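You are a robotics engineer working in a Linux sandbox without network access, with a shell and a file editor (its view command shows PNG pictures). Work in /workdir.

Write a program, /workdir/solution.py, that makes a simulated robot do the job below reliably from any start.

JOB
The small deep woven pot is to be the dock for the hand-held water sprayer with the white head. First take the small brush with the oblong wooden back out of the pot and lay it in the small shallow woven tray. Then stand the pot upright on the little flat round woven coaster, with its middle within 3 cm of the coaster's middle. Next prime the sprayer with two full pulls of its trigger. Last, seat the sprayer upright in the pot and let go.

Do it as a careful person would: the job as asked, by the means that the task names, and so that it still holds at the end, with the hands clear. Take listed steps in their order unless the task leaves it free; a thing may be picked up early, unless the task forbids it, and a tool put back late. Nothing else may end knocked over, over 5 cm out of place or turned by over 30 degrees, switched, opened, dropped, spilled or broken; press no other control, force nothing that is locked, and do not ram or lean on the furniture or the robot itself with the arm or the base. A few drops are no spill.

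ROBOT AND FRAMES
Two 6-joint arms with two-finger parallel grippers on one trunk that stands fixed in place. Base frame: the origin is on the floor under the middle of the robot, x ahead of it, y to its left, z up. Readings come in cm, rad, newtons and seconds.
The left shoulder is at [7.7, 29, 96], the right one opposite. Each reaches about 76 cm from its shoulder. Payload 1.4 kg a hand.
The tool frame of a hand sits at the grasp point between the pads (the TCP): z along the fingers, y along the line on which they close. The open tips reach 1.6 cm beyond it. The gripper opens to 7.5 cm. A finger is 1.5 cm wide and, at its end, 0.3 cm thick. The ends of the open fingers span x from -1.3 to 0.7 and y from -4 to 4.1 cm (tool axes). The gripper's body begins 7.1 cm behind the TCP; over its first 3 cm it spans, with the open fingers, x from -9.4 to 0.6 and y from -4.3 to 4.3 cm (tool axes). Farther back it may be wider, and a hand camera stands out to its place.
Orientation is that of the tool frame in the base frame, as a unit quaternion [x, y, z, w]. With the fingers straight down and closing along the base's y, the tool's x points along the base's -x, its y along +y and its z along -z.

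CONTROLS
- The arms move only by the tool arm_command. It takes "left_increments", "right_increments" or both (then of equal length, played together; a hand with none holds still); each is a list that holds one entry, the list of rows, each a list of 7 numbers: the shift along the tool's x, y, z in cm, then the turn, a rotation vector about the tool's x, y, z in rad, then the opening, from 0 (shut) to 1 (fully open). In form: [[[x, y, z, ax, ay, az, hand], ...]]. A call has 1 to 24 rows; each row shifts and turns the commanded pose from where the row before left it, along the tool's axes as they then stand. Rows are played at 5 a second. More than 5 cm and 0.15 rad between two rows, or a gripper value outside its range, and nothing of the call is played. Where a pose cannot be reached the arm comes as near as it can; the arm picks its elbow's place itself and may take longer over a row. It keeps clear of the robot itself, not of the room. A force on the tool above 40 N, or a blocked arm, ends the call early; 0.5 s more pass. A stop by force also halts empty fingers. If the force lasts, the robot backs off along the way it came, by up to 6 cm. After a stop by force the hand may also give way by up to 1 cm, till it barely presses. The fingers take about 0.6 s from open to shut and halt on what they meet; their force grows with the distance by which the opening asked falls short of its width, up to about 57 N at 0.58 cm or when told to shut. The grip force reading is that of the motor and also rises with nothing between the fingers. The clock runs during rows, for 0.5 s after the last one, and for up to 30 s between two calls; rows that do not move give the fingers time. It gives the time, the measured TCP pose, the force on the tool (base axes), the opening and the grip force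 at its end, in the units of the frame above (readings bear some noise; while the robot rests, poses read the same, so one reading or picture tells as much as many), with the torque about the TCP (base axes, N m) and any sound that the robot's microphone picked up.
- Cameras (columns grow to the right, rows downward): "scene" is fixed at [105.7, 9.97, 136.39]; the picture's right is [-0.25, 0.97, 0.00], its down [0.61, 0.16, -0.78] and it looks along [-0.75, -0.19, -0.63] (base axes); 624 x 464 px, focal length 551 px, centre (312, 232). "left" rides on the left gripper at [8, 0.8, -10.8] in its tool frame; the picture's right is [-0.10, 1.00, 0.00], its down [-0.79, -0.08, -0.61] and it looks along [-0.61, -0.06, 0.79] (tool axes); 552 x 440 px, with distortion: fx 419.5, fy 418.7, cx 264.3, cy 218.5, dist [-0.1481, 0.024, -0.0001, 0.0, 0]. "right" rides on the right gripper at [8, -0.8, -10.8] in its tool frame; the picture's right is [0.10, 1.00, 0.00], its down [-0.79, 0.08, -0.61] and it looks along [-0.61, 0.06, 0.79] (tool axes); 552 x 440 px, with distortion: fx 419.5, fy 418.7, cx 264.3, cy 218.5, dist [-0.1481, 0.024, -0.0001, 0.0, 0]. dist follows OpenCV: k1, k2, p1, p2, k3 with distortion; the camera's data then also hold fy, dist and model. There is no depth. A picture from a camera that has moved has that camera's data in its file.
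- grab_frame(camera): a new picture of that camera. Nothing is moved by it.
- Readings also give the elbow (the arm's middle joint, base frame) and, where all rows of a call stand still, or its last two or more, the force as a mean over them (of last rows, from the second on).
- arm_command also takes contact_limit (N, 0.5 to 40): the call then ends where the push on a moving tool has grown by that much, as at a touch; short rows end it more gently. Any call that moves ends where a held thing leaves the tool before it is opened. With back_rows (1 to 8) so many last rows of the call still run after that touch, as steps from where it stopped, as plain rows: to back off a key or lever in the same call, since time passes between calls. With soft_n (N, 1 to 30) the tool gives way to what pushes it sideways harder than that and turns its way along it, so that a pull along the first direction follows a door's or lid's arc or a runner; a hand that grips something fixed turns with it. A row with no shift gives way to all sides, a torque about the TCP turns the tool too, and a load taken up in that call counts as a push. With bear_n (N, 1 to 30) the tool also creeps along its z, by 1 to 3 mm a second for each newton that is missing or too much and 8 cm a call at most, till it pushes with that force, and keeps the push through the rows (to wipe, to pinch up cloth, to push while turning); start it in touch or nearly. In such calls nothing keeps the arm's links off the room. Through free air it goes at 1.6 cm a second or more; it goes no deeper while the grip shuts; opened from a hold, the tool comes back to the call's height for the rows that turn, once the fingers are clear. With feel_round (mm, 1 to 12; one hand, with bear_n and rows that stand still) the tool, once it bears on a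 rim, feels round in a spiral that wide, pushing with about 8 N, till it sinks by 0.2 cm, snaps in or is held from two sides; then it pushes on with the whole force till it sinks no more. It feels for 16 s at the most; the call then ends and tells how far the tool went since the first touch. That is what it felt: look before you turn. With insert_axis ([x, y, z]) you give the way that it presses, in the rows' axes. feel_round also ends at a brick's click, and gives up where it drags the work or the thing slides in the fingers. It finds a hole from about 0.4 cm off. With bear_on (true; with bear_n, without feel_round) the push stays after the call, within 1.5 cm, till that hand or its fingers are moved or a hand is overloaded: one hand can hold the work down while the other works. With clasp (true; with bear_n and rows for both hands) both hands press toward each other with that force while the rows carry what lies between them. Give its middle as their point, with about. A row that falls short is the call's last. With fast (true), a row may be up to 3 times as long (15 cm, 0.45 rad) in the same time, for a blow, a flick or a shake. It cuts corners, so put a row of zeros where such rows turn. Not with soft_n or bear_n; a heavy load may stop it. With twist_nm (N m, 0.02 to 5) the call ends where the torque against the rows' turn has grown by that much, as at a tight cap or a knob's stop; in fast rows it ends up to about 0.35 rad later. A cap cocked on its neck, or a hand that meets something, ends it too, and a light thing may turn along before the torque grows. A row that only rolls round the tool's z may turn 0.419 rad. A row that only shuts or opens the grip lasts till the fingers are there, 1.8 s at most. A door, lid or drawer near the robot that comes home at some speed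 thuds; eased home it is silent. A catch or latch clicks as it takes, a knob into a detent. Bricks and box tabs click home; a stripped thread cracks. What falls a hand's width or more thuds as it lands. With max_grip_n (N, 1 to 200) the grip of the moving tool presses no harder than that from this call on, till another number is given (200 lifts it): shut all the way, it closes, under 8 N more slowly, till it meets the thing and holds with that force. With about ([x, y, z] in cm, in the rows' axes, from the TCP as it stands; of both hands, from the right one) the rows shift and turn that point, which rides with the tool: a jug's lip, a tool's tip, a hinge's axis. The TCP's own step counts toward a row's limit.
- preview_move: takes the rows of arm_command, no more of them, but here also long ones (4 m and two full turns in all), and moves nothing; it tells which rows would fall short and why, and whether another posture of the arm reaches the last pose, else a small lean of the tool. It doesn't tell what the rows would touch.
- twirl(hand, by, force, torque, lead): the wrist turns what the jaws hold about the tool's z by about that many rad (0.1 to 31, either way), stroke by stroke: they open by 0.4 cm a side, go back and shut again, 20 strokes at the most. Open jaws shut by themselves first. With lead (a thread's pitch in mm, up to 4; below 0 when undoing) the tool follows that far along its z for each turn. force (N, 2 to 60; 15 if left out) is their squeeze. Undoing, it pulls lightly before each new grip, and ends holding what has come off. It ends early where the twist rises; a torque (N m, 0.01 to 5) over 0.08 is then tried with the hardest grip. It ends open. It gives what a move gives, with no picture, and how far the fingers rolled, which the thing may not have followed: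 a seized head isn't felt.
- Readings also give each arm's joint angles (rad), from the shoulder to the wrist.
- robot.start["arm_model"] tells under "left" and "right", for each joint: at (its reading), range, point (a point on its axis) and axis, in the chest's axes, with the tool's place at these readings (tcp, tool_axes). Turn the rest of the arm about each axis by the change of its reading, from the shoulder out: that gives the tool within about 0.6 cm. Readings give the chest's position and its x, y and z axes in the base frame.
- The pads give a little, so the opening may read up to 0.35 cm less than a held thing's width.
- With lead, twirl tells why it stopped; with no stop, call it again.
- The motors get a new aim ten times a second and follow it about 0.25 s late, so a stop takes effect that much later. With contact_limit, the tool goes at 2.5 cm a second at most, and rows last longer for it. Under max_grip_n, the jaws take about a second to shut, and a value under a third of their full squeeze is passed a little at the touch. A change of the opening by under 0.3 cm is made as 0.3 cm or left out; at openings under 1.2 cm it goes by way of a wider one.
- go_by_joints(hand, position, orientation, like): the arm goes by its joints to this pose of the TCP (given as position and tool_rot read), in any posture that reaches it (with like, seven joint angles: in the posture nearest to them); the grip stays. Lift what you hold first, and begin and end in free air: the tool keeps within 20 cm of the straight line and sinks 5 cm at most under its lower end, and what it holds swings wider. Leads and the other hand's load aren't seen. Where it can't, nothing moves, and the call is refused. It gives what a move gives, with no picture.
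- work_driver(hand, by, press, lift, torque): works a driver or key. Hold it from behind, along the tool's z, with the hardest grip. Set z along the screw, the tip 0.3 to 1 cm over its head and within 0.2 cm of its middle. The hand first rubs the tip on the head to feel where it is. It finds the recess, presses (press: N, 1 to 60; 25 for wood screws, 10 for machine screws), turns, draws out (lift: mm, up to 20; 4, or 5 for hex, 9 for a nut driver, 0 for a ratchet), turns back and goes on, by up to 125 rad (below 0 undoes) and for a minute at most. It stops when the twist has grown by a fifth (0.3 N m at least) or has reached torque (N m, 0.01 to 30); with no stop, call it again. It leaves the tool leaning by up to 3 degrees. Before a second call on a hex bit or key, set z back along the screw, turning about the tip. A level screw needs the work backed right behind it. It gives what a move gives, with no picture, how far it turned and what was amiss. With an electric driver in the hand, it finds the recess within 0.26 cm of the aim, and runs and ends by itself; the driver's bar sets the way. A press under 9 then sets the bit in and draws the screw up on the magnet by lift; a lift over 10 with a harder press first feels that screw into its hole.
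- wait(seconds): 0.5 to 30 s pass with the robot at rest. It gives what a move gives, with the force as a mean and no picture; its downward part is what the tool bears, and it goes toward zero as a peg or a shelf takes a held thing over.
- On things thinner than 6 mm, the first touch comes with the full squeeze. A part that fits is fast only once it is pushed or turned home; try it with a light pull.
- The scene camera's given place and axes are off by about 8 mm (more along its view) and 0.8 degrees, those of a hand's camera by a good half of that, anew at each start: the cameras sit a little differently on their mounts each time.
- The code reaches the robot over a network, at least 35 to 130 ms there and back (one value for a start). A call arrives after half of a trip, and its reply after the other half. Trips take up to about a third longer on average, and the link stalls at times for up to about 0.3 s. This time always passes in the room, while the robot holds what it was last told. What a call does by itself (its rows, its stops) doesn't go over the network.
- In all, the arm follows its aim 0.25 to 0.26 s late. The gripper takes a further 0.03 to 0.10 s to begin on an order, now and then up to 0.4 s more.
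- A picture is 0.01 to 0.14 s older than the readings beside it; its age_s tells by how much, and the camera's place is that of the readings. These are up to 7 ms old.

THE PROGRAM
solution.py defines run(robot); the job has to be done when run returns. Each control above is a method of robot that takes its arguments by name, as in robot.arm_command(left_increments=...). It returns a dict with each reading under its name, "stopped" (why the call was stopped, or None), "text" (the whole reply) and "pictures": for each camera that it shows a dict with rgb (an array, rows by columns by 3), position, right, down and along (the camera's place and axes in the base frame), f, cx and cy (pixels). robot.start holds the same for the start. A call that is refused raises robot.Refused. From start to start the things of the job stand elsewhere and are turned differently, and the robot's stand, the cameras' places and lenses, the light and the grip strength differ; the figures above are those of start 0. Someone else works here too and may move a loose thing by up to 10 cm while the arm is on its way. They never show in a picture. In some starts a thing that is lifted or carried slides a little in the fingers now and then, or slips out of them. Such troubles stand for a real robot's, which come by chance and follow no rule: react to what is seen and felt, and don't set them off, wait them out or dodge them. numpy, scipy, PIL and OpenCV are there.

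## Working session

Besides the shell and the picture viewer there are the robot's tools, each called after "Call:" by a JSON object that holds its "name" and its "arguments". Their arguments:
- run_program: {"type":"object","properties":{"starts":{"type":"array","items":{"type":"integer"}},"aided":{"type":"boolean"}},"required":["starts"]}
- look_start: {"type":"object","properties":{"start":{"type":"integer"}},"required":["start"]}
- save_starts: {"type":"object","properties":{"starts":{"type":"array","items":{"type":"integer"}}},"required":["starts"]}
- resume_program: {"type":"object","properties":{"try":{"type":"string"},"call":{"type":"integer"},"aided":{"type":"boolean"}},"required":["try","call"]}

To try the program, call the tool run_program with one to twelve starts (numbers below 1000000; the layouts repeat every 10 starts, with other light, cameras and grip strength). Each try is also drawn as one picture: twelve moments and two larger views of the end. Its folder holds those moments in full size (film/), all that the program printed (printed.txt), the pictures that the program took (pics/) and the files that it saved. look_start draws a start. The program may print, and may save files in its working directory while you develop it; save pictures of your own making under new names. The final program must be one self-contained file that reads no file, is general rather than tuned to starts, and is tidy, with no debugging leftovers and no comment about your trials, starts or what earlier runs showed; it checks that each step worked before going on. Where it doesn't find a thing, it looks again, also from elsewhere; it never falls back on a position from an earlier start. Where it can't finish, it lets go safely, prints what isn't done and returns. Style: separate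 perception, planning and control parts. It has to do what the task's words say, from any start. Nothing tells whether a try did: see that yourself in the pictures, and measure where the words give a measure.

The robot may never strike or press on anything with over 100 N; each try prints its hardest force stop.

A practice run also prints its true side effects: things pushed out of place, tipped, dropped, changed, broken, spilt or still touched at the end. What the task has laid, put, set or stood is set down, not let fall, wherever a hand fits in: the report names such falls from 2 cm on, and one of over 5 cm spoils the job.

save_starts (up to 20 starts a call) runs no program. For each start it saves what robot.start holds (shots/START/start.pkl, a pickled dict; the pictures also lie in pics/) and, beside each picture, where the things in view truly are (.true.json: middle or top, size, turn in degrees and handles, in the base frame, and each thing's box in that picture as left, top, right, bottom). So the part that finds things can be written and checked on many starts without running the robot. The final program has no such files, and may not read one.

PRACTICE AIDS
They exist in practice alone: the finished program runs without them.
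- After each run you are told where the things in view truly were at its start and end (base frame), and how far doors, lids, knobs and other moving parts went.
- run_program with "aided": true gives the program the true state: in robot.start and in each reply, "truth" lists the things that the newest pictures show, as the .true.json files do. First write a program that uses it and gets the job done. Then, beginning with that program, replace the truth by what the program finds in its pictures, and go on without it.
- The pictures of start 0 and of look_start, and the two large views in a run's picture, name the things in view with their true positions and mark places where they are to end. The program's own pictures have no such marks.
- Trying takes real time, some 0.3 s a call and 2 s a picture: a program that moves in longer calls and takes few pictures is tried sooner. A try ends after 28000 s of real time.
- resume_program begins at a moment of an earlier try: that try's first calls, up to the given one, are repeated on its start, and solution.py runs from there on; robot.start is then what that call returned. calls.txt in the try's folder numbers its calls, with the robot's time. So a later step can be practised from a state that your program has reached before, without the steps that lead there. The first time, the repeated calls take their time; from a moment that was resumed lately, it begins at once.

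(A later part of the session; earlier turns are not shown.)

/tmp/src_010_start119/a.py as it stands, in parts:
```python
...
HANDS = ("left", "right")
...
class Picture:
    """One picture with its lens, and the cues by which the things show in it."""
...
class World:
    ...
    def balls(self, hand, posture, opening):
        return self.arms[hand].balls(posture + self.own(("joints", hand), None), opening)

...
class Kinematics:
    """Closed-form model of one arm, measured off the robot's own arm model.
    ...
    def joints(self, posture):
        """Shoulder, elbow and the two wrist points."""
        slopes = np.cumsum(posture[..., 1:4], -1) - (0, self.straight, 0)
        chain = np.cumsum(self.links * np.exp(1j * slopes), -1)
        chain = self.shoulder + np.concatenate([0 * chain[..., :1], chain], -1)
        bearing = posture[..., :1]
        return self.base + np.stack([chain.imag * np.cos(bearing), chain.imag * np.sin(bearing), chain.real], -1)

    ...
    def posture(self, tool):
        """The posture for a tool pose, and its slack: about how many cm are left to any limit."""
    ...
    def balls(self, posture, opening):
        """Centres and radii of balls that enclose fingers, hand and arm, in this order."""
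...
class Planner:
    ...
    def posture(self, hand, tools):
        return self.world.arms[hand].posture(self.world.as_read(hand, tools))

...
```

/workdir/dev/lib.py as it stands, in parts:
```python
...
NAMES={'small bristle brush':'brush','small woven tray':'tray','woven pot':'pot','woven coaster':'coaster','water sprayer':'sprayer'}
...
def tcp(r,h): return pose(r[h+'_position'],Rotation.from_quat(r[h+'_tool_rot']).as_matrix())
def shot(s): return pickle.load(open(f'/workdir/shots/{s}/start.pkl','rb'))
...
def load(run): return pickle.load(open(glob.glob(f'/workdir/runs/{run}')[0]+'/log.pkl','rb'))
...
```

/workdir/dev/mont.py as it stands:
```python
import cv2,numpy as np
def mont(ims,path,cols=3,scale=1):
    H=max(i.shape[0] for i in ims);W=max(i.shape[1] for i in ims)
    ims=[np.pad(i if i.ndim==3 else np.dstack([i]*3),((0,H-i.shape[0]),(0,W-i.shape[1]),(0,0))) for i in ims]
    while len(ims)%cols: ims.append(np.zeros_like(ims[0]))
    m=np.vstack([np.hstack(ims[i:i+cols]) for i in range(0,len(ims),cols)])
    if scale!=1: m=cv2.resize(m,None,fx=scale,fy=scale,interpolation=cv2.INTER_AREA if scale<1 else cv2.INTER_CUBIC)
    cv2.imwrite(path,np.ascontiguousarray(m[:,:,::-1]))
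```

```bash
cd /workdir/dev; cat lib.py; cat ../runs/010_start119/printed.txt | tail -30
```

```text
import glob,pickle,json,sys,os,time
for _f in sorted(glob.glob(os.environ.get('SRC','/workdir/dev/src')+'/*.py')): exec(compile(open(_f).read(),_f,'exec'))
from mont import mont
np.set_printoptions(precision=2,suppress=True,linewidth=200)
NAMES={'small bristle brush':'brush','small woven tray':'tray','woven pot':'pot','woven coaster':'coaster','water sprayer':'sprayer'}
YAW_PERIOD={'brush':np.pi,'sprayer':2*np.pi}
def truth_poses(T):
    o={}
    for t in T:
        if t['name'] in NAMES and 'centre' in t:
            n=NAMES[t['name']]; y=t['yaw']*DEG+(np.pi if n=='sprayer' else 0)
            o[n]=pose([*t['centre'][:2],t['foot_top_z'][0]],turn('z',y)@turn('y',t.get('tilt',0)*DEG))
    return o
def draw(im,pic,parts,place,col=(0,255,0),k=2):
    for p in parts:
        if p.cue:
            h=cv2.convexHull(np.round(((pic.project(apply(place,p.points))+.5)*k-.5)*16).astype(np.int32))
            cv2.polylines(im,[h],True,col,1,cv2.LINE_AA,4)
def big(pic,k=2): return cv2.resize(pic.rgb.astype(np.uint8),None,fx=k,fy=k,interpolation=cv2.INTER_CUBIC)
def tcp(r,h): return pose(r[h+'_position'],Rotation.from_quat(r[h+'_tool_rot']).as_matrix())
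def shot(s): return pickle.load(open(f'/workdir/shots/{s}/start.pkl','rb'))
def shot_truth(s): return truth_poses(json.load(open(f'/workdir/shots/{s}/pics/000_scene.true.json'))['things'])
def unpack(r):
    r=dict(r); r['pictures']={c:{**p,'rgb':cv2.imdecode(p['rgb'],1)} for c,p in r['pictures'].items()}; return r
def load(run): return pickle.load(open(glob.glob(f'/workdir/runs/{run}')[0]+'/log.pkl','rb'))
def err(w,n,T):
    e=(w.place(n)-T[n])[:2,3]; ye=wrapped(yaw_of(w.place(n))-yaw_of(T[n]),YAW_PERIOD.get(n,1e-9))/DEG
    return np.r_[e,ye,(lean_of(w.place(n))-lean_of(T[n]))/DEG]
LAST={}
fit0=Sighting.fit
def _fit2(self,place,cov):
    m=fit0(self,place,cov); LAST.update(match=m,pre=place,place=self.stepped(place,np.linalg.solve(inv(4*cov)+m.matrix,m.vector)) if m else None,sighting=self); return m
Sighting.fit=_fit2
TR=[]
track0=Eyes.track
def _track(self,pic,n):
    LAST.clear(); r=track0(self,pic,n)
    if LAST: TR.append(dict(LAST,name=n,cam=pic.camera,ok=r,pic=pic))
    return r
Eyes.track=_track
def trtext(t): m=t['match']; return f"{t['name'][:3]}{'' if t['ok'] else ' XX'} {m.count if m else 0}/{m.share if m else 0:.2f}"
Trying to seat the sprayer in the pot: the sprayer has slipped
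Trying to stand the pot on the coaster: the right arm was stopped in row 7 (right hand): the held thing left the tool; the commanded pose is now the measured one
Trying to stand the pot on the coaster: the sprayer has slipped
Trying to stand the pot on the coaster: the left arm falls short
Trying to stand the pot on the coaster: the left arm falls short
Trying to stand the pot on the coaster: the left arm falls short
Trying to stand the pot on the coaster: the left arm falls short
Trying to stand the pot on the coaster: the left arm falls short
Trying to stand the pot on the coaster: the left arm falls short
Trying to stand the pot on the coaster: the left arm falls short
Trying to stand the pot on the coaster: the left arm falls short
Trying to stand the pot on the coaster: the left arm falls short
Trying to stand the pot on the coaster: the left arm falls short
Withdrawing: the left arm falls short
Not done: stand the pot on the coaster; seat the sprayer in the pot
```

```bash
cd /workdir/dev; cat > q1.py <<'E'
from lib import *
L=load(sys.argv[1]); lo,hi=int(sys.argv[2]),int(sys.argv[3]); nm=sys.argv[4] if len(sys.argv)>4 else 'sprayer'
for i in range(lo,min(hi+1,len(L))):
    n,k,r=L[i]
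    if 'left_position' not in r: continue
    h='left' if 'left_increments' in k else 'right' if 'right_increments' in k else None
    s=f"{i} {n[:4]} t{r['clock']:.1f}"
    if h: s+=f" {h[0]} {np.round(r[h+'_position'],1)} o{r[h+'_opening']:.2f} g{r[h+'_finger_force']:.1f} Fz{r[h+'_ft_force'][2]:.1f} {r.get('heard','')}"
    for t in r.get('truth') or []:
        if NAMES.get(t['name'])in nm.split(',') and 'centre' in t: s+=f" | {NAMES[t['name']][:3]} {np.round(t['centre'],1)} foot {t['foot_top_z'][0]} tilt {t.get('tilt')} yaw {t['yaw']}"
    print(s)
E
python q1.py 010_start119 104 117 2>&1 | tail -20;python q1.py 010_start119 160 168 2>&1 | tail -20; python q1.py 010_start119 176 189 2>&1 | tail -20; for r in 110 111 112 113 114 115 118 119; do python - <<E
from lib import *
L=load('010_start$r'); print($r,max(r.get(h+'_finger_force',0) for n,k,r in L for h in HANDS))
E
done
```

```text
104 arm_ t147.2 r [58.7 16.1 87.7] o6.45 g0.0 Fz4.5  | spr [59.8 16.5 79.8] foot 72.0 tilt 0 yaw -89.0
105 arm_ t148.4 r [58.7 16.2 87.6] o3.58 g52.5 Fz2.4  | spr [59.8 16.5 79.8] foot 72.0 tilt 0 yaw -89.0
106 arm_ t150.4 r [58.7 16.1 89.7] o3.58 g52.9 Fz-6.5  | spr [59.6 16.5 81.6] foot 73.8 tilt 1 yaw -89.0
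107 arm_ t152.6 r [60.  12.2 91.3] o2.05 g52.7 Fz0.7  | spr [60.4 11.8 80.4] foot 72.0 tilt 12 yaw -97.0
108 arm_ t154.2 r [60.8  9.3 93.7] o2.05 g52.4 Fz-5.4  | spr [60.8  8.8 83. ] foot 74.4 tilt 14 yaw -98.0
109 arm_ t155.8 r [62.   4.8 96.1] o2.05 g53.1 Fz-4.0  | spr [62.2  4.4 85.4] foot 76.9 tilt 13 yaw -101.0
110 arm_ t157.6 r [63.9 -0.6 96.2] o2.05 g52.6 Fz-2.3  | spr [64.  -0.9 85.6] foot 77.1 tilt 13 yaw -104.0
111 arm_ t158.4 r [64.3 -1.4 96.5] o2.05 g53.3 Fz-1.7  | spr [64.6 -1.7 86. ] foot 77.5 tilt 12 yaw -105.0
112 arm_ t160.6 r [64.3 -1.3 97.7] o6.55 g0.1 Fz-3.8  | spr [70.  -2.1 80.1] foot 71.8 tilt 8 yaw -137.0
113 arm_ t161.8 r [62.8 -3.5 99.3] o6.55 g0.1 Fz-2.5  | spr [70.1 -1.8 80.1] foot 71.8 tilt 8 yaw -137.0
114 arm_ t163.3 r [60.6 -5.2 96.8] o6.55 g0.0 Fz-1.3  | spr [70.1 -1.8 80.1] foot 71.8 tilt 8 yaw -137.0
115 arm_ t164.5 r [58.9 -7.5 96.5] o6.55 g0.0 Fz-3.7  | spr [70.1 -1.8 80.1] foot 71.8 tilt 8 yaw -137.0
116 arm_ t165.3 r [58.2 -8.2 96.4] o6.55 g0.0 Fz-2.0  | spr [70.1 -1.8 80.1] foot 71.8 tilt 8 yaw -137.0
160 arm_ t217.8 r [ 72.5 -10.1  88.5] o6.53 g0.1 Fz2.9  | spr [ 72.8 -10.4  80.2] foot 72.4 tilt 0 yaw -138.0
161 arm_ t219.6 r [ 72.5 -10.   88.6] o3.58 g52.8 Fz2.5  | spr [ 72.8 -10.4  80.2] foot 72.4 tilt 0 yaw -138.0
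162 arm_ t221.7 r [ 72.8 -10.   93.9] o2.10 g53.0 Fz0.1  | spr [ 72.6 -10.7  80.2] foot 72.4 tilt 0 yaw -149.0
163 arm_ t223.8 r [ 72.8 -10.1  93.8] o6.47 g0.0 Fz1.2  | spr [ 72.6 -10.8  80.2] foot 72.4 tilt 0 yaw -149.0
164 arm_ t225.2 r [ 70.2 -11.6  93.6] o6.47 g0.0 Fz-3.4  | spr [ 72.6 -10.8  80.2] foot 72.4 tilt 0 yaw -149.0
165 arm_ t226.4 r [ 67.6 -13.3  93.4] o6.47 g0.0 Fz-5.0  | spr [ 72.6 -10.8  80.2] foot 72.4 tilt 0 yaw -149.0
166 arm_ t227.6 r [ 65.1 -14.6  93.2] o6.47 g0.0 Fz-1.9  | spr [ 72.6 -10.8  80.2] foot 72.4 tilt 0 yaw -149.0
168 arm_ t231.3 r [ 64.8 -11.7  88.6] o6.47 g0.0 Fz0.0  | spr [ 72.6 -10.8  80.2] foot 72.4 tilt 0 yaw -149.0
176 arm_ t240.7 r [ 72.6 -10.7  88.4] o6.47 g0.0 Fz1.5  | spr [ 72.6 -10.8  80.2] foot 72.4 tilt 0 yaw -149.0
177 arm_ t241.9 r [ 72.6 -10.6  88.4] o3.55 g53.1 Fz1.5  | spr [ 72.4 -10.9  80.3] foot 72.3 tilt 3 yaw -152.0
178 arm_ t244.1 r [ 72.8 -10.6  92.2] o3.77 g0.2 Fz-3.6  | spr [ 71.7 -11.3  80.2] foot 72.4 tilt 0 yaw -171.0
179 arm_ t246.1 r [70.6 -9.3 95.2] o2.15 g52.6 Fz-2.6  | spr [ 69.1 -10.1  83. ] foot 75.0 tilt 4 yaw -175.0
180 arm_ t247.7 r [66.  -6.1 96.4] o2.15 g52.9 Fz-4.4  | spr [64.6 -7.2 84.2] foot 76.1 tilt 3 yaw -169.0
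181 arm_ t249.7 r [62.1 -3.9 92.6] o2.15 g52.8 Fz-3.8  | spr [61.  -5.2 80.5] foot 72.4 tilt 3 yaw -164.0
182 arm_ t251.5 r [58.5 -1.2 92.5] o2.15 g53.8 Fz-1.3  | spr [58.1 -2.5 80.3] foot 72.3 tilt 3 yaw -159.0
183 arm_ t253.4 r [53.1  2.4 92.4] o2.15 g52.9 Fz0.1  | spr [52.9  1.  80.3] foot 72.3 tilt 3 yaw -153.0
184 arm_ t254.8 r [50.5  4.4 92.4] o2.12 g53.1 Fz0.8  | spr [50.4  2.8 80.3] foot 72.3 tilt 3 yaw -149.0
185 arm_ t257.0 r [49.4  5.2 91.3] o6.47 g0.1 Fz-0.5  | spr [50.7  2.7 80.2] foot 72.4 tilt 0 yaw -149.0
186 arm_ t258.2 r [46.9  3.5 90.8] o6.47 g0.0 Fz-1.4  | spr [49.8  2.1 80.5] foot 72.3 tilt 8 yaw -150.0
187 arm_ t259.4 r [44.7  1.6 90.6] o6.47 g0.1 Fz-3.7  | spr [51.   2.4 80.2] foot 72.4 tilt 1 yaw -154.0
188 arm_ t261.1 r [42.7 -0.1 92. ] o6.47 g0.1 Fz1.7  | spr [50.8  2.4 80.2] foot 72.4 tilt 0 yaw -154.0
110 57.5
111 53.5
112 58.6
113 51.4
114 51.8
115 54.5
118 58.9
119 53.8
```

```bash
cd /workdir/dev; python rp.py 010_start119 -v -r 216,250 2>&1 | cut -c1-250 | tail -36
```

```text
221 l release/set_opening n4 at[38.5 -8.  87.6] m[-0.1  0.  -0.1] 0d o6.47 F[ 2 -1 -1]   
222 l release/leave n4 at[35.8 -7.7 87.6] m[ 0.1 -0.2 -0.3] 1d o6.47 F[ 3 -4 -3]   
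223 l release/leave n3 at[33.1 -7.  87.3] m[-0.   0.1 -0.1] 0d o6.47 F[ 1 -3 -3]   
224 l release/leave n3 at[30.8 -6.8 87.5] m[ 0.3 -0.2  0.1] 0d o6.47 F[ 2 -3 -3]  REACH 
     225l: spr 62/0.75 || spr(0.3,-0.2,1d)
     226s: tra 60/1.00, pot 57/1.00, coa 56/1.00, bru 60/1.00, spr 89/0.68 || tra(-0.2,-0.2) pot(0.6,-0.3) coa(0.1,-0.4) bru(0.1,0.2,-1d) spr(-0.0,-0.2,0d)
     227s: tra 60/1.00, pot 55/0.98, coa 56/1.00, bru 60/1.00, spr 90/0.69 || tra(-0.2,-0.2) pot(0.5,-0.3) coa(0.1,-0.4) bru(0.1,0.2,-1d) spr(-0.1,-0.2,-0d)
228 l reach/go n18 at[30.8 -6.8 87.5] m[-3.  -8.  -2.9] 18d o6.47 F[ 2 -2 -3]  REACH 
229 l reach/go n18 at[30.8 -6.8 87.5] m[-2.7 -8.3 -3.2] 18d o6.47 F[ 1 -2 -2]  REACH 
230 l reach/go n18 at[30.8 -6.8 87.5] m[-2.7 -8.3 -3.2] 18d o6.47 F[ 0 -2 -2]  REACH 
Trying to stand the pot on the coaster: the left arm falls short
     231s: tra 59/0.98, pot 56/1.00, coa 56/0.98, bru 60/1.00, spr 90/0.69 || tra(-0.2,-0.2) pot(0.5,-0.3) coa(0.1,-0.4) bru(0.1,0.2,-1d) spr(-0.2,-0.2,-0d)
232 l reach/go n18 at[30.8 -6.8 87.5] m[-1.8 -7.5 -5. ] 25d o6.47 F[ 2 -2 -3]  REACH 
233 l reach/go n18 at[30.8 -6.8 87.5] m[-1.7 -7.5 -4.4] 26d o6.47 F[ 2 -2 -2]  REACH 
234 l reach/go n18 at[30.8 -6.8 87.5] m[-1.7 -7.5 -4.4] 26d o6.47 F[ 1 -2 -3]  REACH 
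Trying to stand the pot on the coaster: the left arm falls short
     235s: tra 60/1.00, pot 55/0.96, coa 57/0.98, bru 60/1.00, spr 90/0.69 || tra(-0.2,-0.2) pot(0.5,-0.3) coa(0.1,-0.4) bru(0.1,0.2,-1d) spr(-0.2,-0.2,-0d)
236 l reach/go n18 at[30.8 -6.8 87.5] m[-1.  -7.5 -1.1] 40d o6.47 F[ 2 -2 -2]  REACH 
237 l reach/go n18 at[30.8 -6.8 87.5] m[-1.1 -7.4 -1.6] 39d o6.47 F[ 2 -3 -2]  REACH 
238 l reach/go n18 at[30.8 -6.8 87.5] m[-1.1 -7.4 -1.6] 39d o6.47 F[ 2 -3 -3]  REACH 
Trying to stand the pot on the coaster: the left arm falls short
     239s: tra 60/1.00, pot 56/0.98, coa 58/0.98, bru 60/1.00, spr 90/0.69 || tra(-0.2,-0.1) pot(0.5,-0.3) coa(0.1,-0.4) bru(0.1,0.2,-1d) spr(-0.2,-0.2,-0d)
240 l reach/go n18 at[30.7 -6.8 87.5] m[-1.9 -8.1 -3.2] 15d o6.47 F[ 1 -1 -4]  REACH 
241 l reach/go n18 at[30.7 -6.8 87.5] m[-1.9 -8.1 -3.3] 15d o6.47 F[ 2 -2 -2]  REACH 
242 l reach/go n18 at[30.7 -6.8 87.5] m[-1.9 -8.1 -3.3] 15d o6.47 F[ 2 -2 -3]  REACH 
Trying to stand the pot on the coaster: the left arm falls short
     243s: tra 60/1.00, pot 55/0.96, coa 58/0.98, bru 60/1.00, spr 89/0.68 || tra(-0.2,-0.1) pot(0.5,-0.3) coa(0.1,-0.4) bru(0.1,0.2,-1d) spr(-0.2,-0.2,-0d)
244 l reach/go n18 at[30.7 -6.8 87.5] m[-1.8 -7.4 -4.2] 30d o6.47 F[ 1 -2 -2]  REACH 
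245 l reach/go n18 at[30.7 -6.8 87.5] m[-1.8 -7.5 -3.6] 30d o6.47 F[ 1 -1 -2]  REACH 
246 l reach/go n18 at[30.7 -6.8 87.5] m[-1.8 -7.5 -3.6] 30d o6.47 F[ 1 -2 -3]  REACH 
Trying to stand the pot on the coaster: the left arm falls short
     247s: tra 60/1.00, pot 54/0.95, coa 57/0.98, bru 60/1.00, spr 90/0.69 || tra(-0.2,-0.1) pot(0.4,-0.3) coa(0.1,-0.4) bru(0.1,0.2,-1d) spr(-0.2,-0.2,-1d)
248 l reach/go n18 at[30.7 -6.8 87.5] m[-1.  -7.8 -1.8] 32d o6.47 F[ 2 -1 -2]  REACH 
249 l reach/go n18 at[30.7 -6.8 87.5] m[-0.9 -7.8 -1.8] 32d o6.47 F[ 2 -2 -3]  REACH 
250 l reach/go n18 at[30.7 -6.8 87.5] m[-0.9 -7.8 -1.8] 32d o6.47 F[ 1 -2 -2]  REACH 
Trying to stand the pot on the coaster: the left arm falls short
```

```bash
cd /workdir/dev; python - <<'E' 2>&1 | tail -40
from lib import *
L=load('010_start119')
for i in (147,224,228,232):
    r=L[i][2]; print(i,r['text'][:700]); print(r['left_joint angles'], r['right_joint angles'])
m=L[0][2]['arm_model']['left']; print(m['range'],m['at'])
E
```

```text
right_finger_force: 0.1
right_joint angles: [-0.398, -0.188, 0.0, 2.044, 1.161, 0.97
[1.325, 0.607, 0.0, 2.29, -1.066, 2.758, 0.213] [-0.398, -0.188, 0.0, 2.044, 1.161, 0.977, -1.449]
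228 clock: 316.6
left_position: [30.78, -6.81, 87.46]
left_tool_rot: [0.057, 0.738, -0.034, 0.672]
left_ft_force: [1.8, -1.5, -2.9]
left_torque: [-0.03, -0.03, -0.06]
left_opening: 6.47
left_finger_force: 0.1
left_joint angles: [1.325, 0.607, 0.0, 2.29, -1.066, 2.758, 0.213]
left_elbow: [10.2, 13.4, 117.7]
left hand out of reach, approached as far as the arm can: row 1 (row 1: the arm would meet the robot's body; short by 1.1 cm and 0.0 rad)
right_position: [30.93, -34.33, 97.29]
right_tool_rot: [-0.494, 0.817, 0.128, 0.269]
right_ft_force: [0.2, 0.0, -1.7]
right_torque: [-0.05, -0.02, -0.07]
right_opening: 6.47
right_finger_force: 0.0
right_joint angles: [-0.398, -0.188, 0.0, 2.044, 1.161, 0.97
[1.325, 0.607, 0.0, 2.29, -1.066, 2.758, 0.213] [-0.398, -0.188, 0.0, 2.044, 1.161, 0.977, -1.449]
232 clock: 320.1
left_position: [30.76, -6.81, 87.47]
left_tool_rot: [0.057, 0.738, -0.034, 0.672]
left_ft_force: [2.2, -2.1, -2.7]
left_torque: [0.0, -0.01, -0.05]
left_opening: 6.47
left_finger_force: 0.1
left_joint angles: [1.325, 0.607, 0.0, 2.29, -1.066, 2.758, 0.213]
left_elbow: [10.11, 13.4, 117.7]
left hand out of reach, approached as far as the arm can: row 1 (row 1: the arm would meet the robot's body; short by 1.8 cm and 0.017 rad)
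right_position: [30.94, -34.34, 97.31]
right_tool_rot: [-0.494, 0.817, 0.128, 0.269]
right_ft_force: [0.3, -0.1, 0.1]
right_torque: [-0.06, -0.01, -0.05]
right_opening: 6.47
right_finger_force: 0.0
right_joint angles: [-0.398, -0.188, 0.0, 2.044, 1.161, 0.9
[1.325, 0.607, 0.0, 2.29, -1.066, 2.758, 0.213] [-0.398, -0.188, 0.0, 2.044, 1.161, 0.977, -1.449]
[[-2.58309, 3.01942], [-1.53589, 2.05949], [0.0, 0.0], [0.03491, 3.05433], [-1.53589, 1.53589], [0.03491, 3.10669], [-2.05949, 2.05949]] [0.49724, 0.21153, 0.0, 1.42977, 1.49767, 1.56469, 0.49899]
```

```bash
cd /workdir/dev; ls ../runs | tr '\n' ' '; for g in 00[5-9] 010; do python hz.py $g 2>&1 | cut -c1-150 | tail -70; done
```

```text
002_start0 003_start13 003_start24 003_start8 003_start9 006_start0 007_start0 007_start1 007_start2 007_start3 007_start4 007_start5 007_start6 007_start7 007_start8 007_start9 008_start3 008_start5 008_start7 008_start8 009_start103 009_start106 009_start107 009_start108 010_start110 010_start111 010_start112 010_start113 010_start114 010_start115 010_start118 010_start119    17 brush in hand [0.2 0.1 0.3] tilt 0->7 o3.51 foot 74.9 
   26 brush (was held) moved [-0.1 -0.3 -0.5] since 25 tilt 7->0 yaw -120.0->-120.0 hand 1 
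   90 pot moved [ 6.8 -5.  -0.1] since 89 tilt 0->2 yaw -89.0->-73.0 hand 18 
   102 sprayer moved [-1.2 -1.4 -0.2] since 101 tilt 5->2 yaw -103.0->-129.0 hand 11
007_start0 123 calls 
   104 sprayer (was held) moved [ 0.5 -0.6 -0.1] since 103 tilt 5->12 yaw -84.0->-84.0 hand 9 
   117 sprayer moved [-0.1 -1.2 -0.3] since 116 tilt 10->0 yaw -104.0->-105.0 hand 10
007_start1 167 calls 
   35 stopped in row 4 (right hand): the held thing left the tool; the comma 
   35 brush (was held) moved [ 0.3 -0.3 -2.1] since 34 tilt 0->0 yaw -104.0->-101.0 hand 8 
   127 sprayer moved [-1.3  0.6  0. ] since 126 tilt 1->0 yaw -86.0->-58.0 hand 8
007_start2 139 calls 
   98 sprayer moved [0.7 1.3 0.4] since 95 tilt 0->10 yaw -87.0->-88.0 hand 9 
   101 sprayer moved [-0.3 -1.9 -0.4] since 100 tilt 13->0 yaw -82.0->-82.0 hand 11
007_start3 190 calls 
   51 pot in hand [ 1.4  0.3 -0.2] tilt 4->4 o0.8 foot 72.4 
   54 pot in hand [-1.1 -0.2 -0. ] tilt 4->4 o0.8 foot 72.7 
   98 sprayer moved [0.8 1.4 0.4] since 95 tilt 0->12 yaw -86.0->-86.0 hand 9 
   99 sprayer moved [1.2 0.2 0.1] since 98 tilt 12->19 yaw -86.0->-84.0 hand 9 
   100 sprayer moved [-1.7 -1.7 -0.4] since 99 tilt 19->3 yaw -84.0->-87.0 hand 9 
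   114 sprayer moved [0.8 1.5 0.4] since 111 tilt 1->13 yaw -87.0->-86.0 hand 9 
   116 sprayer moved [1.5 0.5 0.1] since 115 tilt 13->21 yaw -86.0->-72.0 hand 9 
   117 sprayer moved [-1.8 -2.2 -0.5] since 116 tilt 21->1 yaw -72.0->-72.0 hand 8 
   118 sprayer moved [-2.5 -4.3  0.4] since 117 tilt 1->31 yaw -72.0->-66.0 hand 8 
   120 pot moved [ 0.8 -0.9  0. ] since 118 tilt 0->0 yaw -103.0->-90.0 hand 31 
   120 sprayer moved [  2.8 -17.7  -0.4] since 118 tilt 31->0 yaw -66.0->-83.0 hand 18 
   137 sprayer moved [0.8 1.7 0.4] since 134 tilt 1->14 yaw -83.0->-83.0 hand 8
007_start4 121 calls
007_start5 36 calls
007_start6 123 calls 
   29 brush (was held) moved [ 0.   0.  -0.2] since 28 tilt 7->0 yaw -141.0->-142.0 hand 1
007_start7 175 calls
007_start8 296 calls 
   19 stopped in row 5 (right hand): the held thing left the tool; the comma 
   19 brush (was held) moved [0.1 1.8 1. ] since 18 tilt 1->44 yaw -89.0->-93.0 hand 7 
   55 brush moved [ 0.4 -1.7 -2.4] since 52 tilt 44->0 yaw -93.0->-87.0 hand 8 
   175 sprayer moved [0.9 1.7 0.4] since 170 tilt 0->13 yaw -85.0->-84.0 hand 8 
   178 sprayer moved [ 1.2 -0.6  0.1] since 177 tilt 14->17 yaw -84.0->-82.0 hand 8 
   179 sprayer moved [-1.2  0.8  0. ] since 178 tilt 17->15 yaw -82.0->-84.0 hand 8 
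   180 sprayer moved [-1.  -1.9 -0.5] since 179 tilt 15->0 yaw -84.0->-85.0 hand 11 
   206 sprayer moved [1.  1.7 0.5] since 201 tilt 0->14 yaw -85.0->-85.0 hand 8 
   208 sprayer moved [ 1.1  2.3 -0.2] since 207 tilt 15->32 yaw -85.0->-81.0 hand 8 
   209 sprayer moved [ 8.5  2.2 -4.9] since 208 tilt 32->90 yaw -81.0->-31.0 hand 17
007_start9 163 calls
008_start3 153 calls 
   54 pot in hand [ 0.7 -0.  -0. ] tilt 4->4 o0.52 foot 72.6 
   99 stopped in row 2 (right hand): the arm was blocked; the commanded pose 
   101 stopped in row 3 (right hand): the arm was blocked; the commanded pose
008_start5 121 calls
008_start7 163 calls 
   67 pot moved [-1.4 -0.3  0. ] since 66 tilt 0->0 yaw -102.0->-115.0 hand 9 
   101 pot moved [-0.9 -0.7  0. ] since 100 tilt 0->0 yaw -147.0->-150.0 hand 12 
   121 sprayer moved [-1.6  0.9 -0.2] since 120 tilt 5->0 yaw -90.0->-57.0 hand 8 
   156 sprayer moved [-0.9 -1.5  0. ] since 155 tilt 0->0 yaw -76.0->-109.0 hand 10
008_start8 132 calls 
   67 pot (was held) moved [-0.4 -0.3 -1. ] since 66 tilt 2->0 yaw -98.0->-98.0 hand 6 
   83 sprayer moved [-0.1  1.   0.2] since 82 tilt 0->4 yaw -90.0->-89.0 hand 7 
   87 sprayer moved [-1.9  0.9 -0.3] since 86 tilt 6->0 yaw -88.0->-51.0 hand 8 
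   119 sprayer in hand [-0.1 -0.2 -0.1] tilt 9->1 o3.55 foot 80.2
009_start103 165 calls 
   111 stopped in row 3 (right hand): the arm was blocked; the commanded pose
009_start106 149 calls
009_start107 146 calls 
   55 pot in hand [1.3 0.2 0.1] tilt 2->3 o0.57 foot 72.7 
   59 pot in hand [-1.1 -0.1 -0.1] tilt 3->3 o0.57 foot 73.3
009_start108 249 calls 
   123 stopped in row 3 (right hand): the arm was blocked; the commanded pose 
   154 stopped in row 4 (right hand): the arm was blocked; the commanded pose 
   186 stopped in row 1 (right hand): the arm was blocked; the commanded pose 
   193 stopped in row 2 (right hand): the arm was blocked; the commanded pose
010_start110 127 calls
010_start111 137 calls
010_start112 129 calls
010_start113 133 calls
010_start114 151 calls 
   15 stopped in row 5 (right hand): the held thing left the tool; the comma 
   15 brush (was held) moved [-1.1  1.9  0.4] since 14 tilt 1->49 yaw -90.0->-104.0 hand 6 
   39 brush in hand [ 0.1 -0.1  0. ] tilt 47->38 o3.58 foot 83.4 
   40 brush in hand [-0.   0.1 -0.1] tilt 38->29 o3.58 foot 80.4 
   41 brush in hand [-0.2  0.  -0.1] tilt 29->16 o3.58 foot 80.1 
   42 brush in hand [-0.   0.  -0.1] tilt 16->9 o3.58 foot 76.9 
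   52 brush (was held) moved [-0.1 -0.4 -0.5] since 51 tilt 7->0 yaw -53.0->-49.0 hand 1 
   86 pot (was held) moved [ 0.2  0.1 -0.7] since 85 tilt 7->0 yaw -94.0->-94.0 hand 6
010_start115 128 calls
010_start118 131 calls
010_start119 270 calls 
   48 pot in hand [ 0.7 -0.1  0.8] tilt 1->4 o0.45 foot 72.6 
   107 sprayer in hand [ 2.7  0.3 -1.3] tilt 1->12 o2.05 foot 72.0 
   109 pot moved [ 1.6 -3.1  0. ] since 108 tilt 0->0 yaw -107.0->-102.0 hand 23 
   110 pot moved [ 2.7 -4.2 -0.1] since 109 tilt 0->2 yaw -102.0->-94.0 hand 23 
   112 pot moved [ 2.6 -2.3 -0.1] since 111 tilt 2->0 yaw -93.0->-102.0 hand 26 
   112 sprayer (was held) moved [ 5.4 -0.4 -5.9] since 111 tilt 12->8 yaw -105.0->-137.0 hand 19 
   162 stopped in row 7 (right hand): the held thing left the tool; the comma 
   162 sprayer in hand [ 5.3  0.4 -1.5] tilt 0->0 o2.1 foot 72.4 
   179 pot moved [-1.6  0.2  0.1] since 178 tilt 0->0 yaw -102.0->-106.0 hand 20 
   180 pot moved [-4.7  2.   0. ] since 179 tilt 0->0 yaw -106.0->-111.0 hand 22 
   180 coaster moved [-2.  2.  0.] since 179 tilt 0->0 yaw 11.0->0.0 hand 25 
   181 pot moved [-3.7  2.3  0. ] since 180 tilt 0->0 yaw -111.0->-114.0 hand 18
```

```bash
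cd /workdir/dev; grep -l "robot's body" ../runs/*/calls.txt 2>/dev/null | head; python - <<'E' 2>&1 | tail -40
from lib import *
import re,collections
C=collections.Counter()
for d in sorted(glob.glob('/workdir/runs/*')):
    if not os.path.exists(d+'/log.pkl'): continue
    L=pickle.load(open(d+'/log.pkl','rb'))
    for i,(n,k,r) in enumerate(L):
        for m in re.findall(r'row \d+: ([^;]*);',r.get('text','')):
            C[m]+=1
            if 'body' in m and C[m]<4 or ('body' in m and '119' not in d):
                h='left' if 'left_increments' in k else 'right'
                a=Kinematics(L[0][2]['arm_model'][h],np.array(L[0][2]['chest position'])); p=a.posture(tcp(r,h))[0]
                print(d[-12:],i,h,r[h+'_position'],np.round(a.joints(p),1).tolist(),p)
print(C)
E
```

```text
Traceback (most recent call last):
  File "<stdin>", line 7, in <module>
ValueError: not enough values to unpack (expected 3, got 2)
```

```bash
cd /workdir/dev; python - <<'E' 2>&1 | tail -40
from lib import *
import re,collections
C=collections.Counter()
for d in sorted(glob.glob('/workdir/runs/*')):
    if not os.path.exists(d+'/log.pkl') or d.split('/')[-1]<'006': continue
    L=pickle.load(open(d+'/log.pkl','rb'))
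    for i,(n,k,r) in enumerate(L):
        for m in re.findall(r'row \d+: ([^;]*);',r.get('text','')):
            C[m]+=1
            if 'body' in m and C[m]<4 or ('body' in m and '119' not in d):
                h='left' if 'left_increments' in k else 'right'
                a=Kinematics(L[0][2]['arm_model'][h],np.array(L[0][2]['chest position'])); p=a.posture(tcp(r,h))[0]
                print(d[-12:],i,h,r[h+'_position'],np.round(a.joints(p),1).tolist(),p)
print(C)
E
python q1.py 007_start1 32 36 brush | tail; python q1.py 007_start8 16 20 brush | tail;  python q1.py 010_start114 13 16 brush | tail
```

```text
s/007_start7 41 right [19.5, 15.98, 82.9] [[6.4, -28.1, 96.0], [10.0, -8.6, 113.5], [14.4, 15.2, 106.7], [14.5, 16.0, 99.4]] [1.39 0.85 1.24 0.96 0.54 1.41]
s/007_start7 46 right [19.51, 15.97, 82.88] [[6.4, -28.1, 96.0], [10.0, -8.6, 113.5], [14.4, 15.2, 106.7], [14.5, 15.9, 99.4]] [1.39 0.84 1.24 0.96 0.54 1.41]
s/007_start7 47 right [19.51, 15.96, 82.87] [[6.4, -28.1, 96.0], [10.0, -8.6, 113.5], [14.4, 15.2, 106.7], [14.5, 15.9, 99.3]] [1.39 0.84 1.24 0.96 0.54 1.41]
s/007_start7 52 right [19.52, 15.95, 82.85] [[6.4, -28.1, 96.0], [10.0, -8.6, 113.5], [14.4, 15.2, 106.7], [14.6, 15.9, 99.3]] [1.39 0.84 1.24 0.96 0.54 1.41]
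s/007_start7 53 right [19.52, 15.95, 82.85] [[6.4, -28.1, 96.0], [10.0, -8.6, 113.5], [14.4, 15.2, 106.7], [14.6, 15.9, 99.3]] [1.39 0.84 1.24 0.96 0.54 1.41]
s/007_start7 54 right [19.51, 15.94, 82.84] [[6.4, -28.1, 96.0], [10.0, -8.7, 113.5], [14.4, 15.2, 106.7], [14.5, 15.9, 99.3]] [1.39 0.84 1.24 0.96 0.54 1.41]
s/007_start7 55 right [19.51, 15.94, 82.84] [[6.4, -28.1, 96.0], [10.0, -8.7, 113.5], [14.4, 15.2, 106.7], [14.5, 15.9, 99.3]] [1.39 0.84 1.24 0.96 0.54 1.41]
s/007_start7 56 right [19.51, 15.94, 82.83] [[6.4, -28.1, 96.0], [10.0, -8.7, 113.5], [14.4, 15.2, 106.7], [14.5, 15.9, 99.3]] [1.39 0.84 1.24 0.96 0.54 1.41]
s/007_start7 57 right [19.52, 15.93, 82.83] [[6.4, -28.1, 96.0], [10.0, -8.7, 113.6], [14.4, 15.2, 106.7], [14.6, 15.9, 99.3]] [1.39 0.84 1.24 0.95 0.54 1.41]
s/007_start7 77 right [19.6, 16.03, 82.62] [[6.4, -28.1, 96.0], [10.0, -8.7, 113.6], [14.5, 15.1, 106.4], [14.6, 15.9, 99.1]] [1.38 0.84 1.26 0.93 0.54 1.4 ]
s/007_start7 78 right [19.6, 16.02, 82.61] [[6.4, -28.1, 96.0], [10.0, -8.7, 113.5], [14.5, 15.1, 106.4], [14.6, 15.9, 99.1]] [1.38 0.84 1.25 0.94 0.54 1.4 ]
s/007_start7 83 right [19.62, 16.0, 82.58] [[6.4, -28.1, 96.0], [10.0, -8.7, 113.6], [14.5, 15.1, 106.4], [14.7, 15.9, 99.1]] [1.38 0.84 1.25 0.94 0.54 1.4 ]
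s/007_start7 84 right [19.62, 15.99, 82.57] [[6.4, -28.1, 96.0], [10.0, -8.7, 113.6], [14.5, 15.1, 106.4], [14.7, 15.9, 99.0]] [1.38 0.84 1.26 0.93 0.54 1.4 ]
s/007_start7 89 right [19.62, 15.98, 82.56] [[6.4, -28.1, 96.0], [10.0, -8.6, 113.5], [14.5, 15.1, 106.4], [14.7, 15.9, 99.0]] [1.38 0.84 1.25 0.94 0.54 1.4 ]
s/007_start7 90 right [19.62, 15.98, 82.55] [[6.4, -28.1, 96.0], [10.0, -8.6, 113.5], [14.5, 15.1, 106.4], [14.7, 15.9, 99.0]] [1.38 0.85 1.25 0.94 0.54 1.4 ]
s/007_start7 91 right [19.62, 15.97, 82.55] [[6.4, -28.1, 96.0], [10.0, -8.7, 113.5], [14.5, 15.1, 106.4], [14.7, 15.9, 99.0]] [1.38 0.84 1.25 0.94 0.54 1.4 ]
s/007_start7 92 right [19.62, 15.97, 82.54] [[6.4, -28.1, 96.0], [10.0, -8.7, 113.5], [14.5, 15.1, 106.4], [14.7, 15.9, 99.0]] [1.38 0.84 1.25 0.94 0.54 1.4 ]
s/007_start7 93 right [19.62, 15.97, 82.53] [[6.4, -28.1, 96.0], [10.0, -8.6, 113.5], [14.5, 15.1, 106.4], [14.7, 15.9, 99.0]] [1.38 0.85 1.25 0.94 0.54 1.4 ]
s/007_start7 94 right [19.62, 15.96, 82.53] [[6.4, -28.1, 96.0], [10.0, -8.7, 113.5], [14.5, 15.1, 106.4], [14.7, 15.9, 99.0]] [1.38 0.84 1.25 0.94 0.54 1.4 ]
s/007_start7 114 right [19.71, 15.89, 82.35] [[6.4, -28.1, 96.0], [10.1, -8.7, 113.5], [14.6, 15.0, 106.2], [14.7, 15.8, 98.8]] [1.38 0.84 1.26 0.93 0.54 1.4 ]
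s/007_start7 115 right [19.82, 15.89, 82.32] [[6.4, -28.1, 96.0], [10.1, -8.7, 113.5], [14.7, 15.0, 106.1], [14.9, 15.8, 98.8]] [1.38 0.85 1.26 0.93 0.54 1.4 ]
s/007_start7 120 right [19.83, 15.87, 82.29] [[6.4, -28.1, 96.0], [10.1, -8.7, 113.5], [14.7, 15.0, 106.1], [14.8, 15.8, 98.8]] [1.38 0.84 1.26 0.92 0.54 1.4 ]
s/007_start7 121 right [19.83, 15.87, 82.29] [[6.4, -28.1, 96.0], [10.1, -8.7, 113.5], [14.7, 15.0, 106.1], [14.8, 15.8, 98.8]] [1.38 0.84 1.26 0.92 0.54 1.4 ]
s/007_start7 126 right [19.83, 15.83, 82.25] [[6.4, -28.1, 96.0], [10.1, -8.7, 113.5], [14.7, 15.0, 106.1], [14.9, 15.8, 98.7]] [1.38 0.85 1.26 0.93 0.54 1.4 ]
s/007_start7 127 right [19.84, 15.83, 82.25] [[6.4, -28.1, 96.0], [10.1, -8.7, 113.5], [14.7, 15.0, 106.1], [14.9, 15.8, 98.7]] [1.38 0.85 1.26 0.93 0.54 1.4 ]
s/007_start7 128 right [19.84, 15.82, 82.24] [[6.4, -28.1, 96.0], [10.1, -8.7, 113.5], [14.7, 15.0, 106.1], [14.9, 15.8, 98.7]] [1.38 0.85 1.26 0.93 0.54 1.4 ]
s/007_start7 129 right [19.84, 15.82, 82.24] [[6.4, -28.1, 96.0], [10.1, -8.7, 113.5], [14.7, 15.0, 106.1], [14.9, 15.8, 98.7]] [1.38 0.85 1.26 0.93 0.54 1.4 ]
s/007_start7 130 right [19.84, 15.82, 82.23] [[6.4, -28.1, 96.0], [10.1, -8.7, 113.5], [14.7, 15.0, 106.1], [14.9, 15.8, 98.7]] [1.38 0.85 1.26 0.93 0.54 1.4 ]
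s/007_start7 131 right [19.84, 15.81, 82.23] [[6.4, -28.1, 96.0], [10.1, -8.7, 113.5], [14.7, 15.0, 106.1], [14.9, 15.8, 98.7]] [1.38 0.85 1.27 0.93 0.54 1.4 ]
s/007_start7 151 right [19.81, 15.83, 82.13] [[6.4, -28.1, 96.0], [10.2, -8.7, 113.6], [14.8, 14.9, 106.0], [14.9, 15.7, 98.6]] [1.38 0.84 1.27 0.91 0.54 1.39]
s/007_start7 152 right [19.81, 15.83, 82.13] [[6.4, -28.1, 96.0], [10.2, -8.7, 113.6], [14.8, 14.9, 106.0], [14.9, 15.7, 98.6]] [1.38 0.84 1.27 0.91 0.54 1.39]
s/007_start7 157 right [19.81, 15.81, 82.11] [[6.4, -28.1, 96.0], [10.2, -8.7, 113.6], [14.8, 14.9, 106.0], [14.9, 15.7, 98.6]] [1.38 0.84 1.28 0.91 0.54 1.39]
s/007_start7 158 right [19.81, 15.81, 82.11] [[6.4, -28.1, 96.0], [10.2, -8.7, 113.6], [14.8, 14.9, 106.0], [14.9, 15.7, 98.6]] [1.38 0.84 1.28 0.91 0.54 1.39]
s/007_start7 163 right [19.81, 15.8, 82.09] [[6.4, -28.1, 96.0], [10.2, -8.7, 113.5], [14.8, 14.9, 105.9], [14.9, 15.7, 98.6]] [1.38 0.84 1.27 0.92 0.54 1.39]
s/007_start7 164 right [19.81, 15.8, 82.09] [[6.4, -28.1, 96.0], [10.2, -8.7, 113.5], [14.8, 14.9, 105.9], [14.9, 15.7, 98.6]] [1.38 0.84 1.27 0.92 0.54 1.39]
s/007_start7 165 right [19.81, 15.8, 82.09] [[6.4, -28.1, 96.0], [10.2, -8.7, 113.5], [14.8, 14.9, 105.9], [14.9, 15.7, 98.6]] [1.38 0.84 1.27 0.92 0.54 1.39]
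s/007_start7 166 right [19.81, 15.8, 82.09] [[6.4, -28.1, 96.0], [10.2, -8.7, 113.5], [14.8, 14.9, 105.9], [14.9, 15.7, 98.6]] [1.38 0.84 1.27 0.92 0.54 1.39]
s/007_start7 167 right [19.81, 15.8, 82.09] [[6.4, -28.1, 96.0], [10.2, -8.7, 113.5], [14.8, 14.9, 105.9], [14.9, 15.7, 98.6]] [1.38 0.84 1.27 0.92 0.54 1.39]
s/007_start7 168 right [19.81, 15.8, 82.09] [[6.4, -28.1, 96.0], [10.2, -8.7, 113.5], [14.8, 14.9, 105.9], [14.9, 15.7, 98.6]] [1.38 0.84 1.27 0.92 0.54 1.39]
Counter({"the arm would meet the robot's body": 74, 'joint 4 at its end (1 is at the shoulder)': 3})
32 arm_ t40.2 r [37.5  0.6 74.8] o3.53 g52.5 Fz-2.6  | bru [36.9  0.5 74.2] foot 72.4 tilt 1 yaw -104.0
33 arm_ t41.1 r [37.6  0.6 76.2] o3.53 g52.3 Fz-3.6  | bru [36.9  0.6 75.5] foot 73.7 tilt 1 yaw -104.0
34 arm_ t41.9 r [37.9  0.9 76.8] o3.53 g52.7 Fz-2.9  | bru [37.3  0.9 76.2] foot 74.5 tilt 0 yaw -104.0
35 arm_ t43.7 r [38.2  1.  82.4] o0.00 g36.5 Fz-0.3  | bru [37.6  0.6 74.1] foot 72.4 tilt 0 yaw -101.0
36 arm_ t45.5 r [38.2  1.  82.4] o5.97 g0.0 Fz-0.7  | bru [37.6  0.6 74.1] foot 72.4 tilt 0 yaw -101.0
16 arm_ t25.4 r [46.6  3.3 75.1] o3.54 g58.1 Fz1.4  | bru [46.9  1.9 74.1] foot 72.4 tilt 0 yaw -89.0
17 arm_ t26.5 r [46.5  3.1 75.3] o3.54 g57.8 Fz-0.6  | bru [46.7  1.8 74.1] foot 72.4 tilt 1 yaw -89.0
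18 arm_ t27.5 r [46.2  3.  76.7] o3.54 g57.6 Fz-3.4  | bru [46.4  1.6 75.5] foot 73.8 tilt 1 yaw -89.0
19 arm_ t29.2 r [46.3  2.4 83.4] o0.00 g39.2 Fz-0.6  | bru [46.5  3.4 76.5] foot 72.0 tilt 44 yaw -93.0
20 arm_ t31.0 r [46.2  2.4 83.3] o5.98 g0.1 Fz0.1  | bru [46.5  3.4 76.5] foot 72.0 tilt 44 yaw -93.0
13 arm_ t19.6 r [ 47.1 -10.   74.3] o3.53 g51.1 Fz1.5  | bru [ 46.9 -10.2  74.1] foot 72.4 tilt 0 yaw -90.0
14 arm_ t20.9 r [46.9 -9.9 76.4] o3.53 g51.0 Fz-2.0  | bru [ 46.8 -10.2  76.2] foot 74.5 tilt 1 yaw -90.0
15 arm_ t23.4 r [ 46.6 -10.8  82.5] o0.00 g37.5 Fz0.4  | bru [45.7 -8.3 76.6] foot 71.9 tilt 49 yaw -104.0
16 arm_ t25.1 r [ 46.6 -10.8  82.5] o5.95 g0.0 Fz-0.4  | bru [45.7 -8.3 76.6] foot 71.9 tilt 49 yaw -104.0
```

View /workdir/start0/pics/000_scene.png

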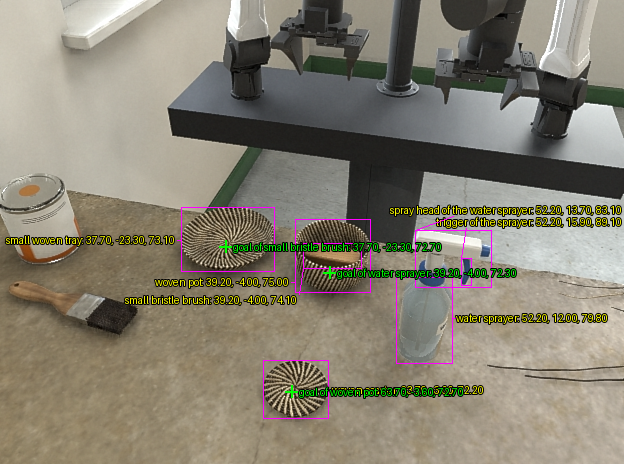

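```bash
cd /workdir/dev; python - <<'E' 2>&1 | tail -40
from lib import *
s=shot(0); p=Picture('scene',s['pictures']['scene']); G=p.given_pose
def ray(u,v): return G[:3,:3]@np.array([(u-312)/p.focal[0],(v-232)/p.focal[0],1])
o=G[:3,3]
def atz(u,v,z): d=ray(u,v); return o+d*(z-o[2])/d[2]
def atx(u,v,x): d=ray(u,v); return o+d*(x-o[0])/d[0]
m=s['arm_model']['right']; print(m['point'][0],m['point'][1])
b=atx(248,92,m['point'][0][0]); print(b, atx(556,130,m['point'][0][0])); z=b[2]
for u,v in ((169,107),(212,62),(620,167),(615,108),(398,88),(398,96),(418,88)): print(u,v,atz(u,v,z))
x=atz(169,107,z)[0]; print(atx(171,135,x))
L=load('010_start119'); r=L[224][2]; a=Kinematics(L[0][2]['arm_model']['left'],np.array(L[0][2]['chest position'])); q=a.posture(tcp(r,'left'))[0]; print(a.joints(q)); c,rad=a.balls(q,6); print(np.c_[c,rad][16:])
E
```

```text
169 107 [ 16.31 -42.01  87.24]
212 62 [ -6.93 -42.55  87.24]
620 167 [17.82 40.09 87.24]
615 108 [-5.04 42.83 87.24]
398 88 [-3.62  0.44 87.24]
398 96 [ 0.18  0.94 87.24]
418 88 [-4.66  4.49 87.24]
[ 16.31 -42.69  80.95]
[[  6.51  28.07  96.  ]
 [ 10.17  13.41 117.65]
 [ 13.02   2.03  95.32]
 [ 14.75  -4.91  93.43]]
[[ 21.62 -10.11  89.18   2.6 ]
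 [ 22.18  -5.75  89.3    2.6 ]
 [ 22.75  -1.39  89.43   2.6 ]
 [ 21.92 -10.24  92.56   2.6 ]
 [ 22.49  -5.88  92.69   2.6 ]
 [ 23.05  -1.52  92.81   2.6 ]
 [ 22.21 -10.37  95.75   2.6 ]
 [ 22.78  -6.01  95.87   2.6 ]
 [ 23.35  -1.65  95.99   2.6 ]
 [ 18.84  -5.42  93.04   3.6 ]
 [ 15.38  -4.98  93.37   3.6 ]
 [ 11.92  -4.54  93.7    3.6 ]
 [ 18.5   -5.21  87.15   1.5 ]
 [ 18.38  -5.1   83.65   1.5 ]
 [ 18.43  -4.29  79.96   1.4 ]
 [ 18.25  -5.68  79.92   1.4 ]
 [  6.51  28.07  96.     4.2 ]
 [ 10.17  13.41 117.65   4.2 ]
 [ 13.02   2.03  95.32   4.2 ]
 [  7.42  24.4  101.41   4.2 ]
 [ 10.88  10.56 112.06   4.2 ]
 [ 13.45   0.29  94.85   4.2 ]
 [  8.34  20.74 106.82   4.2 ]
 [ 11.6    7.72 106.48   4.2 ]
 [ 13.89  -1.44  94.38   4.2 ]
 [  9.26  17.07 112.24   4.2 ]
 [ 12.31   4.87 100.9    4.2 ]
 [ 14.32  -3.17  93.91   4.2 ]]
```

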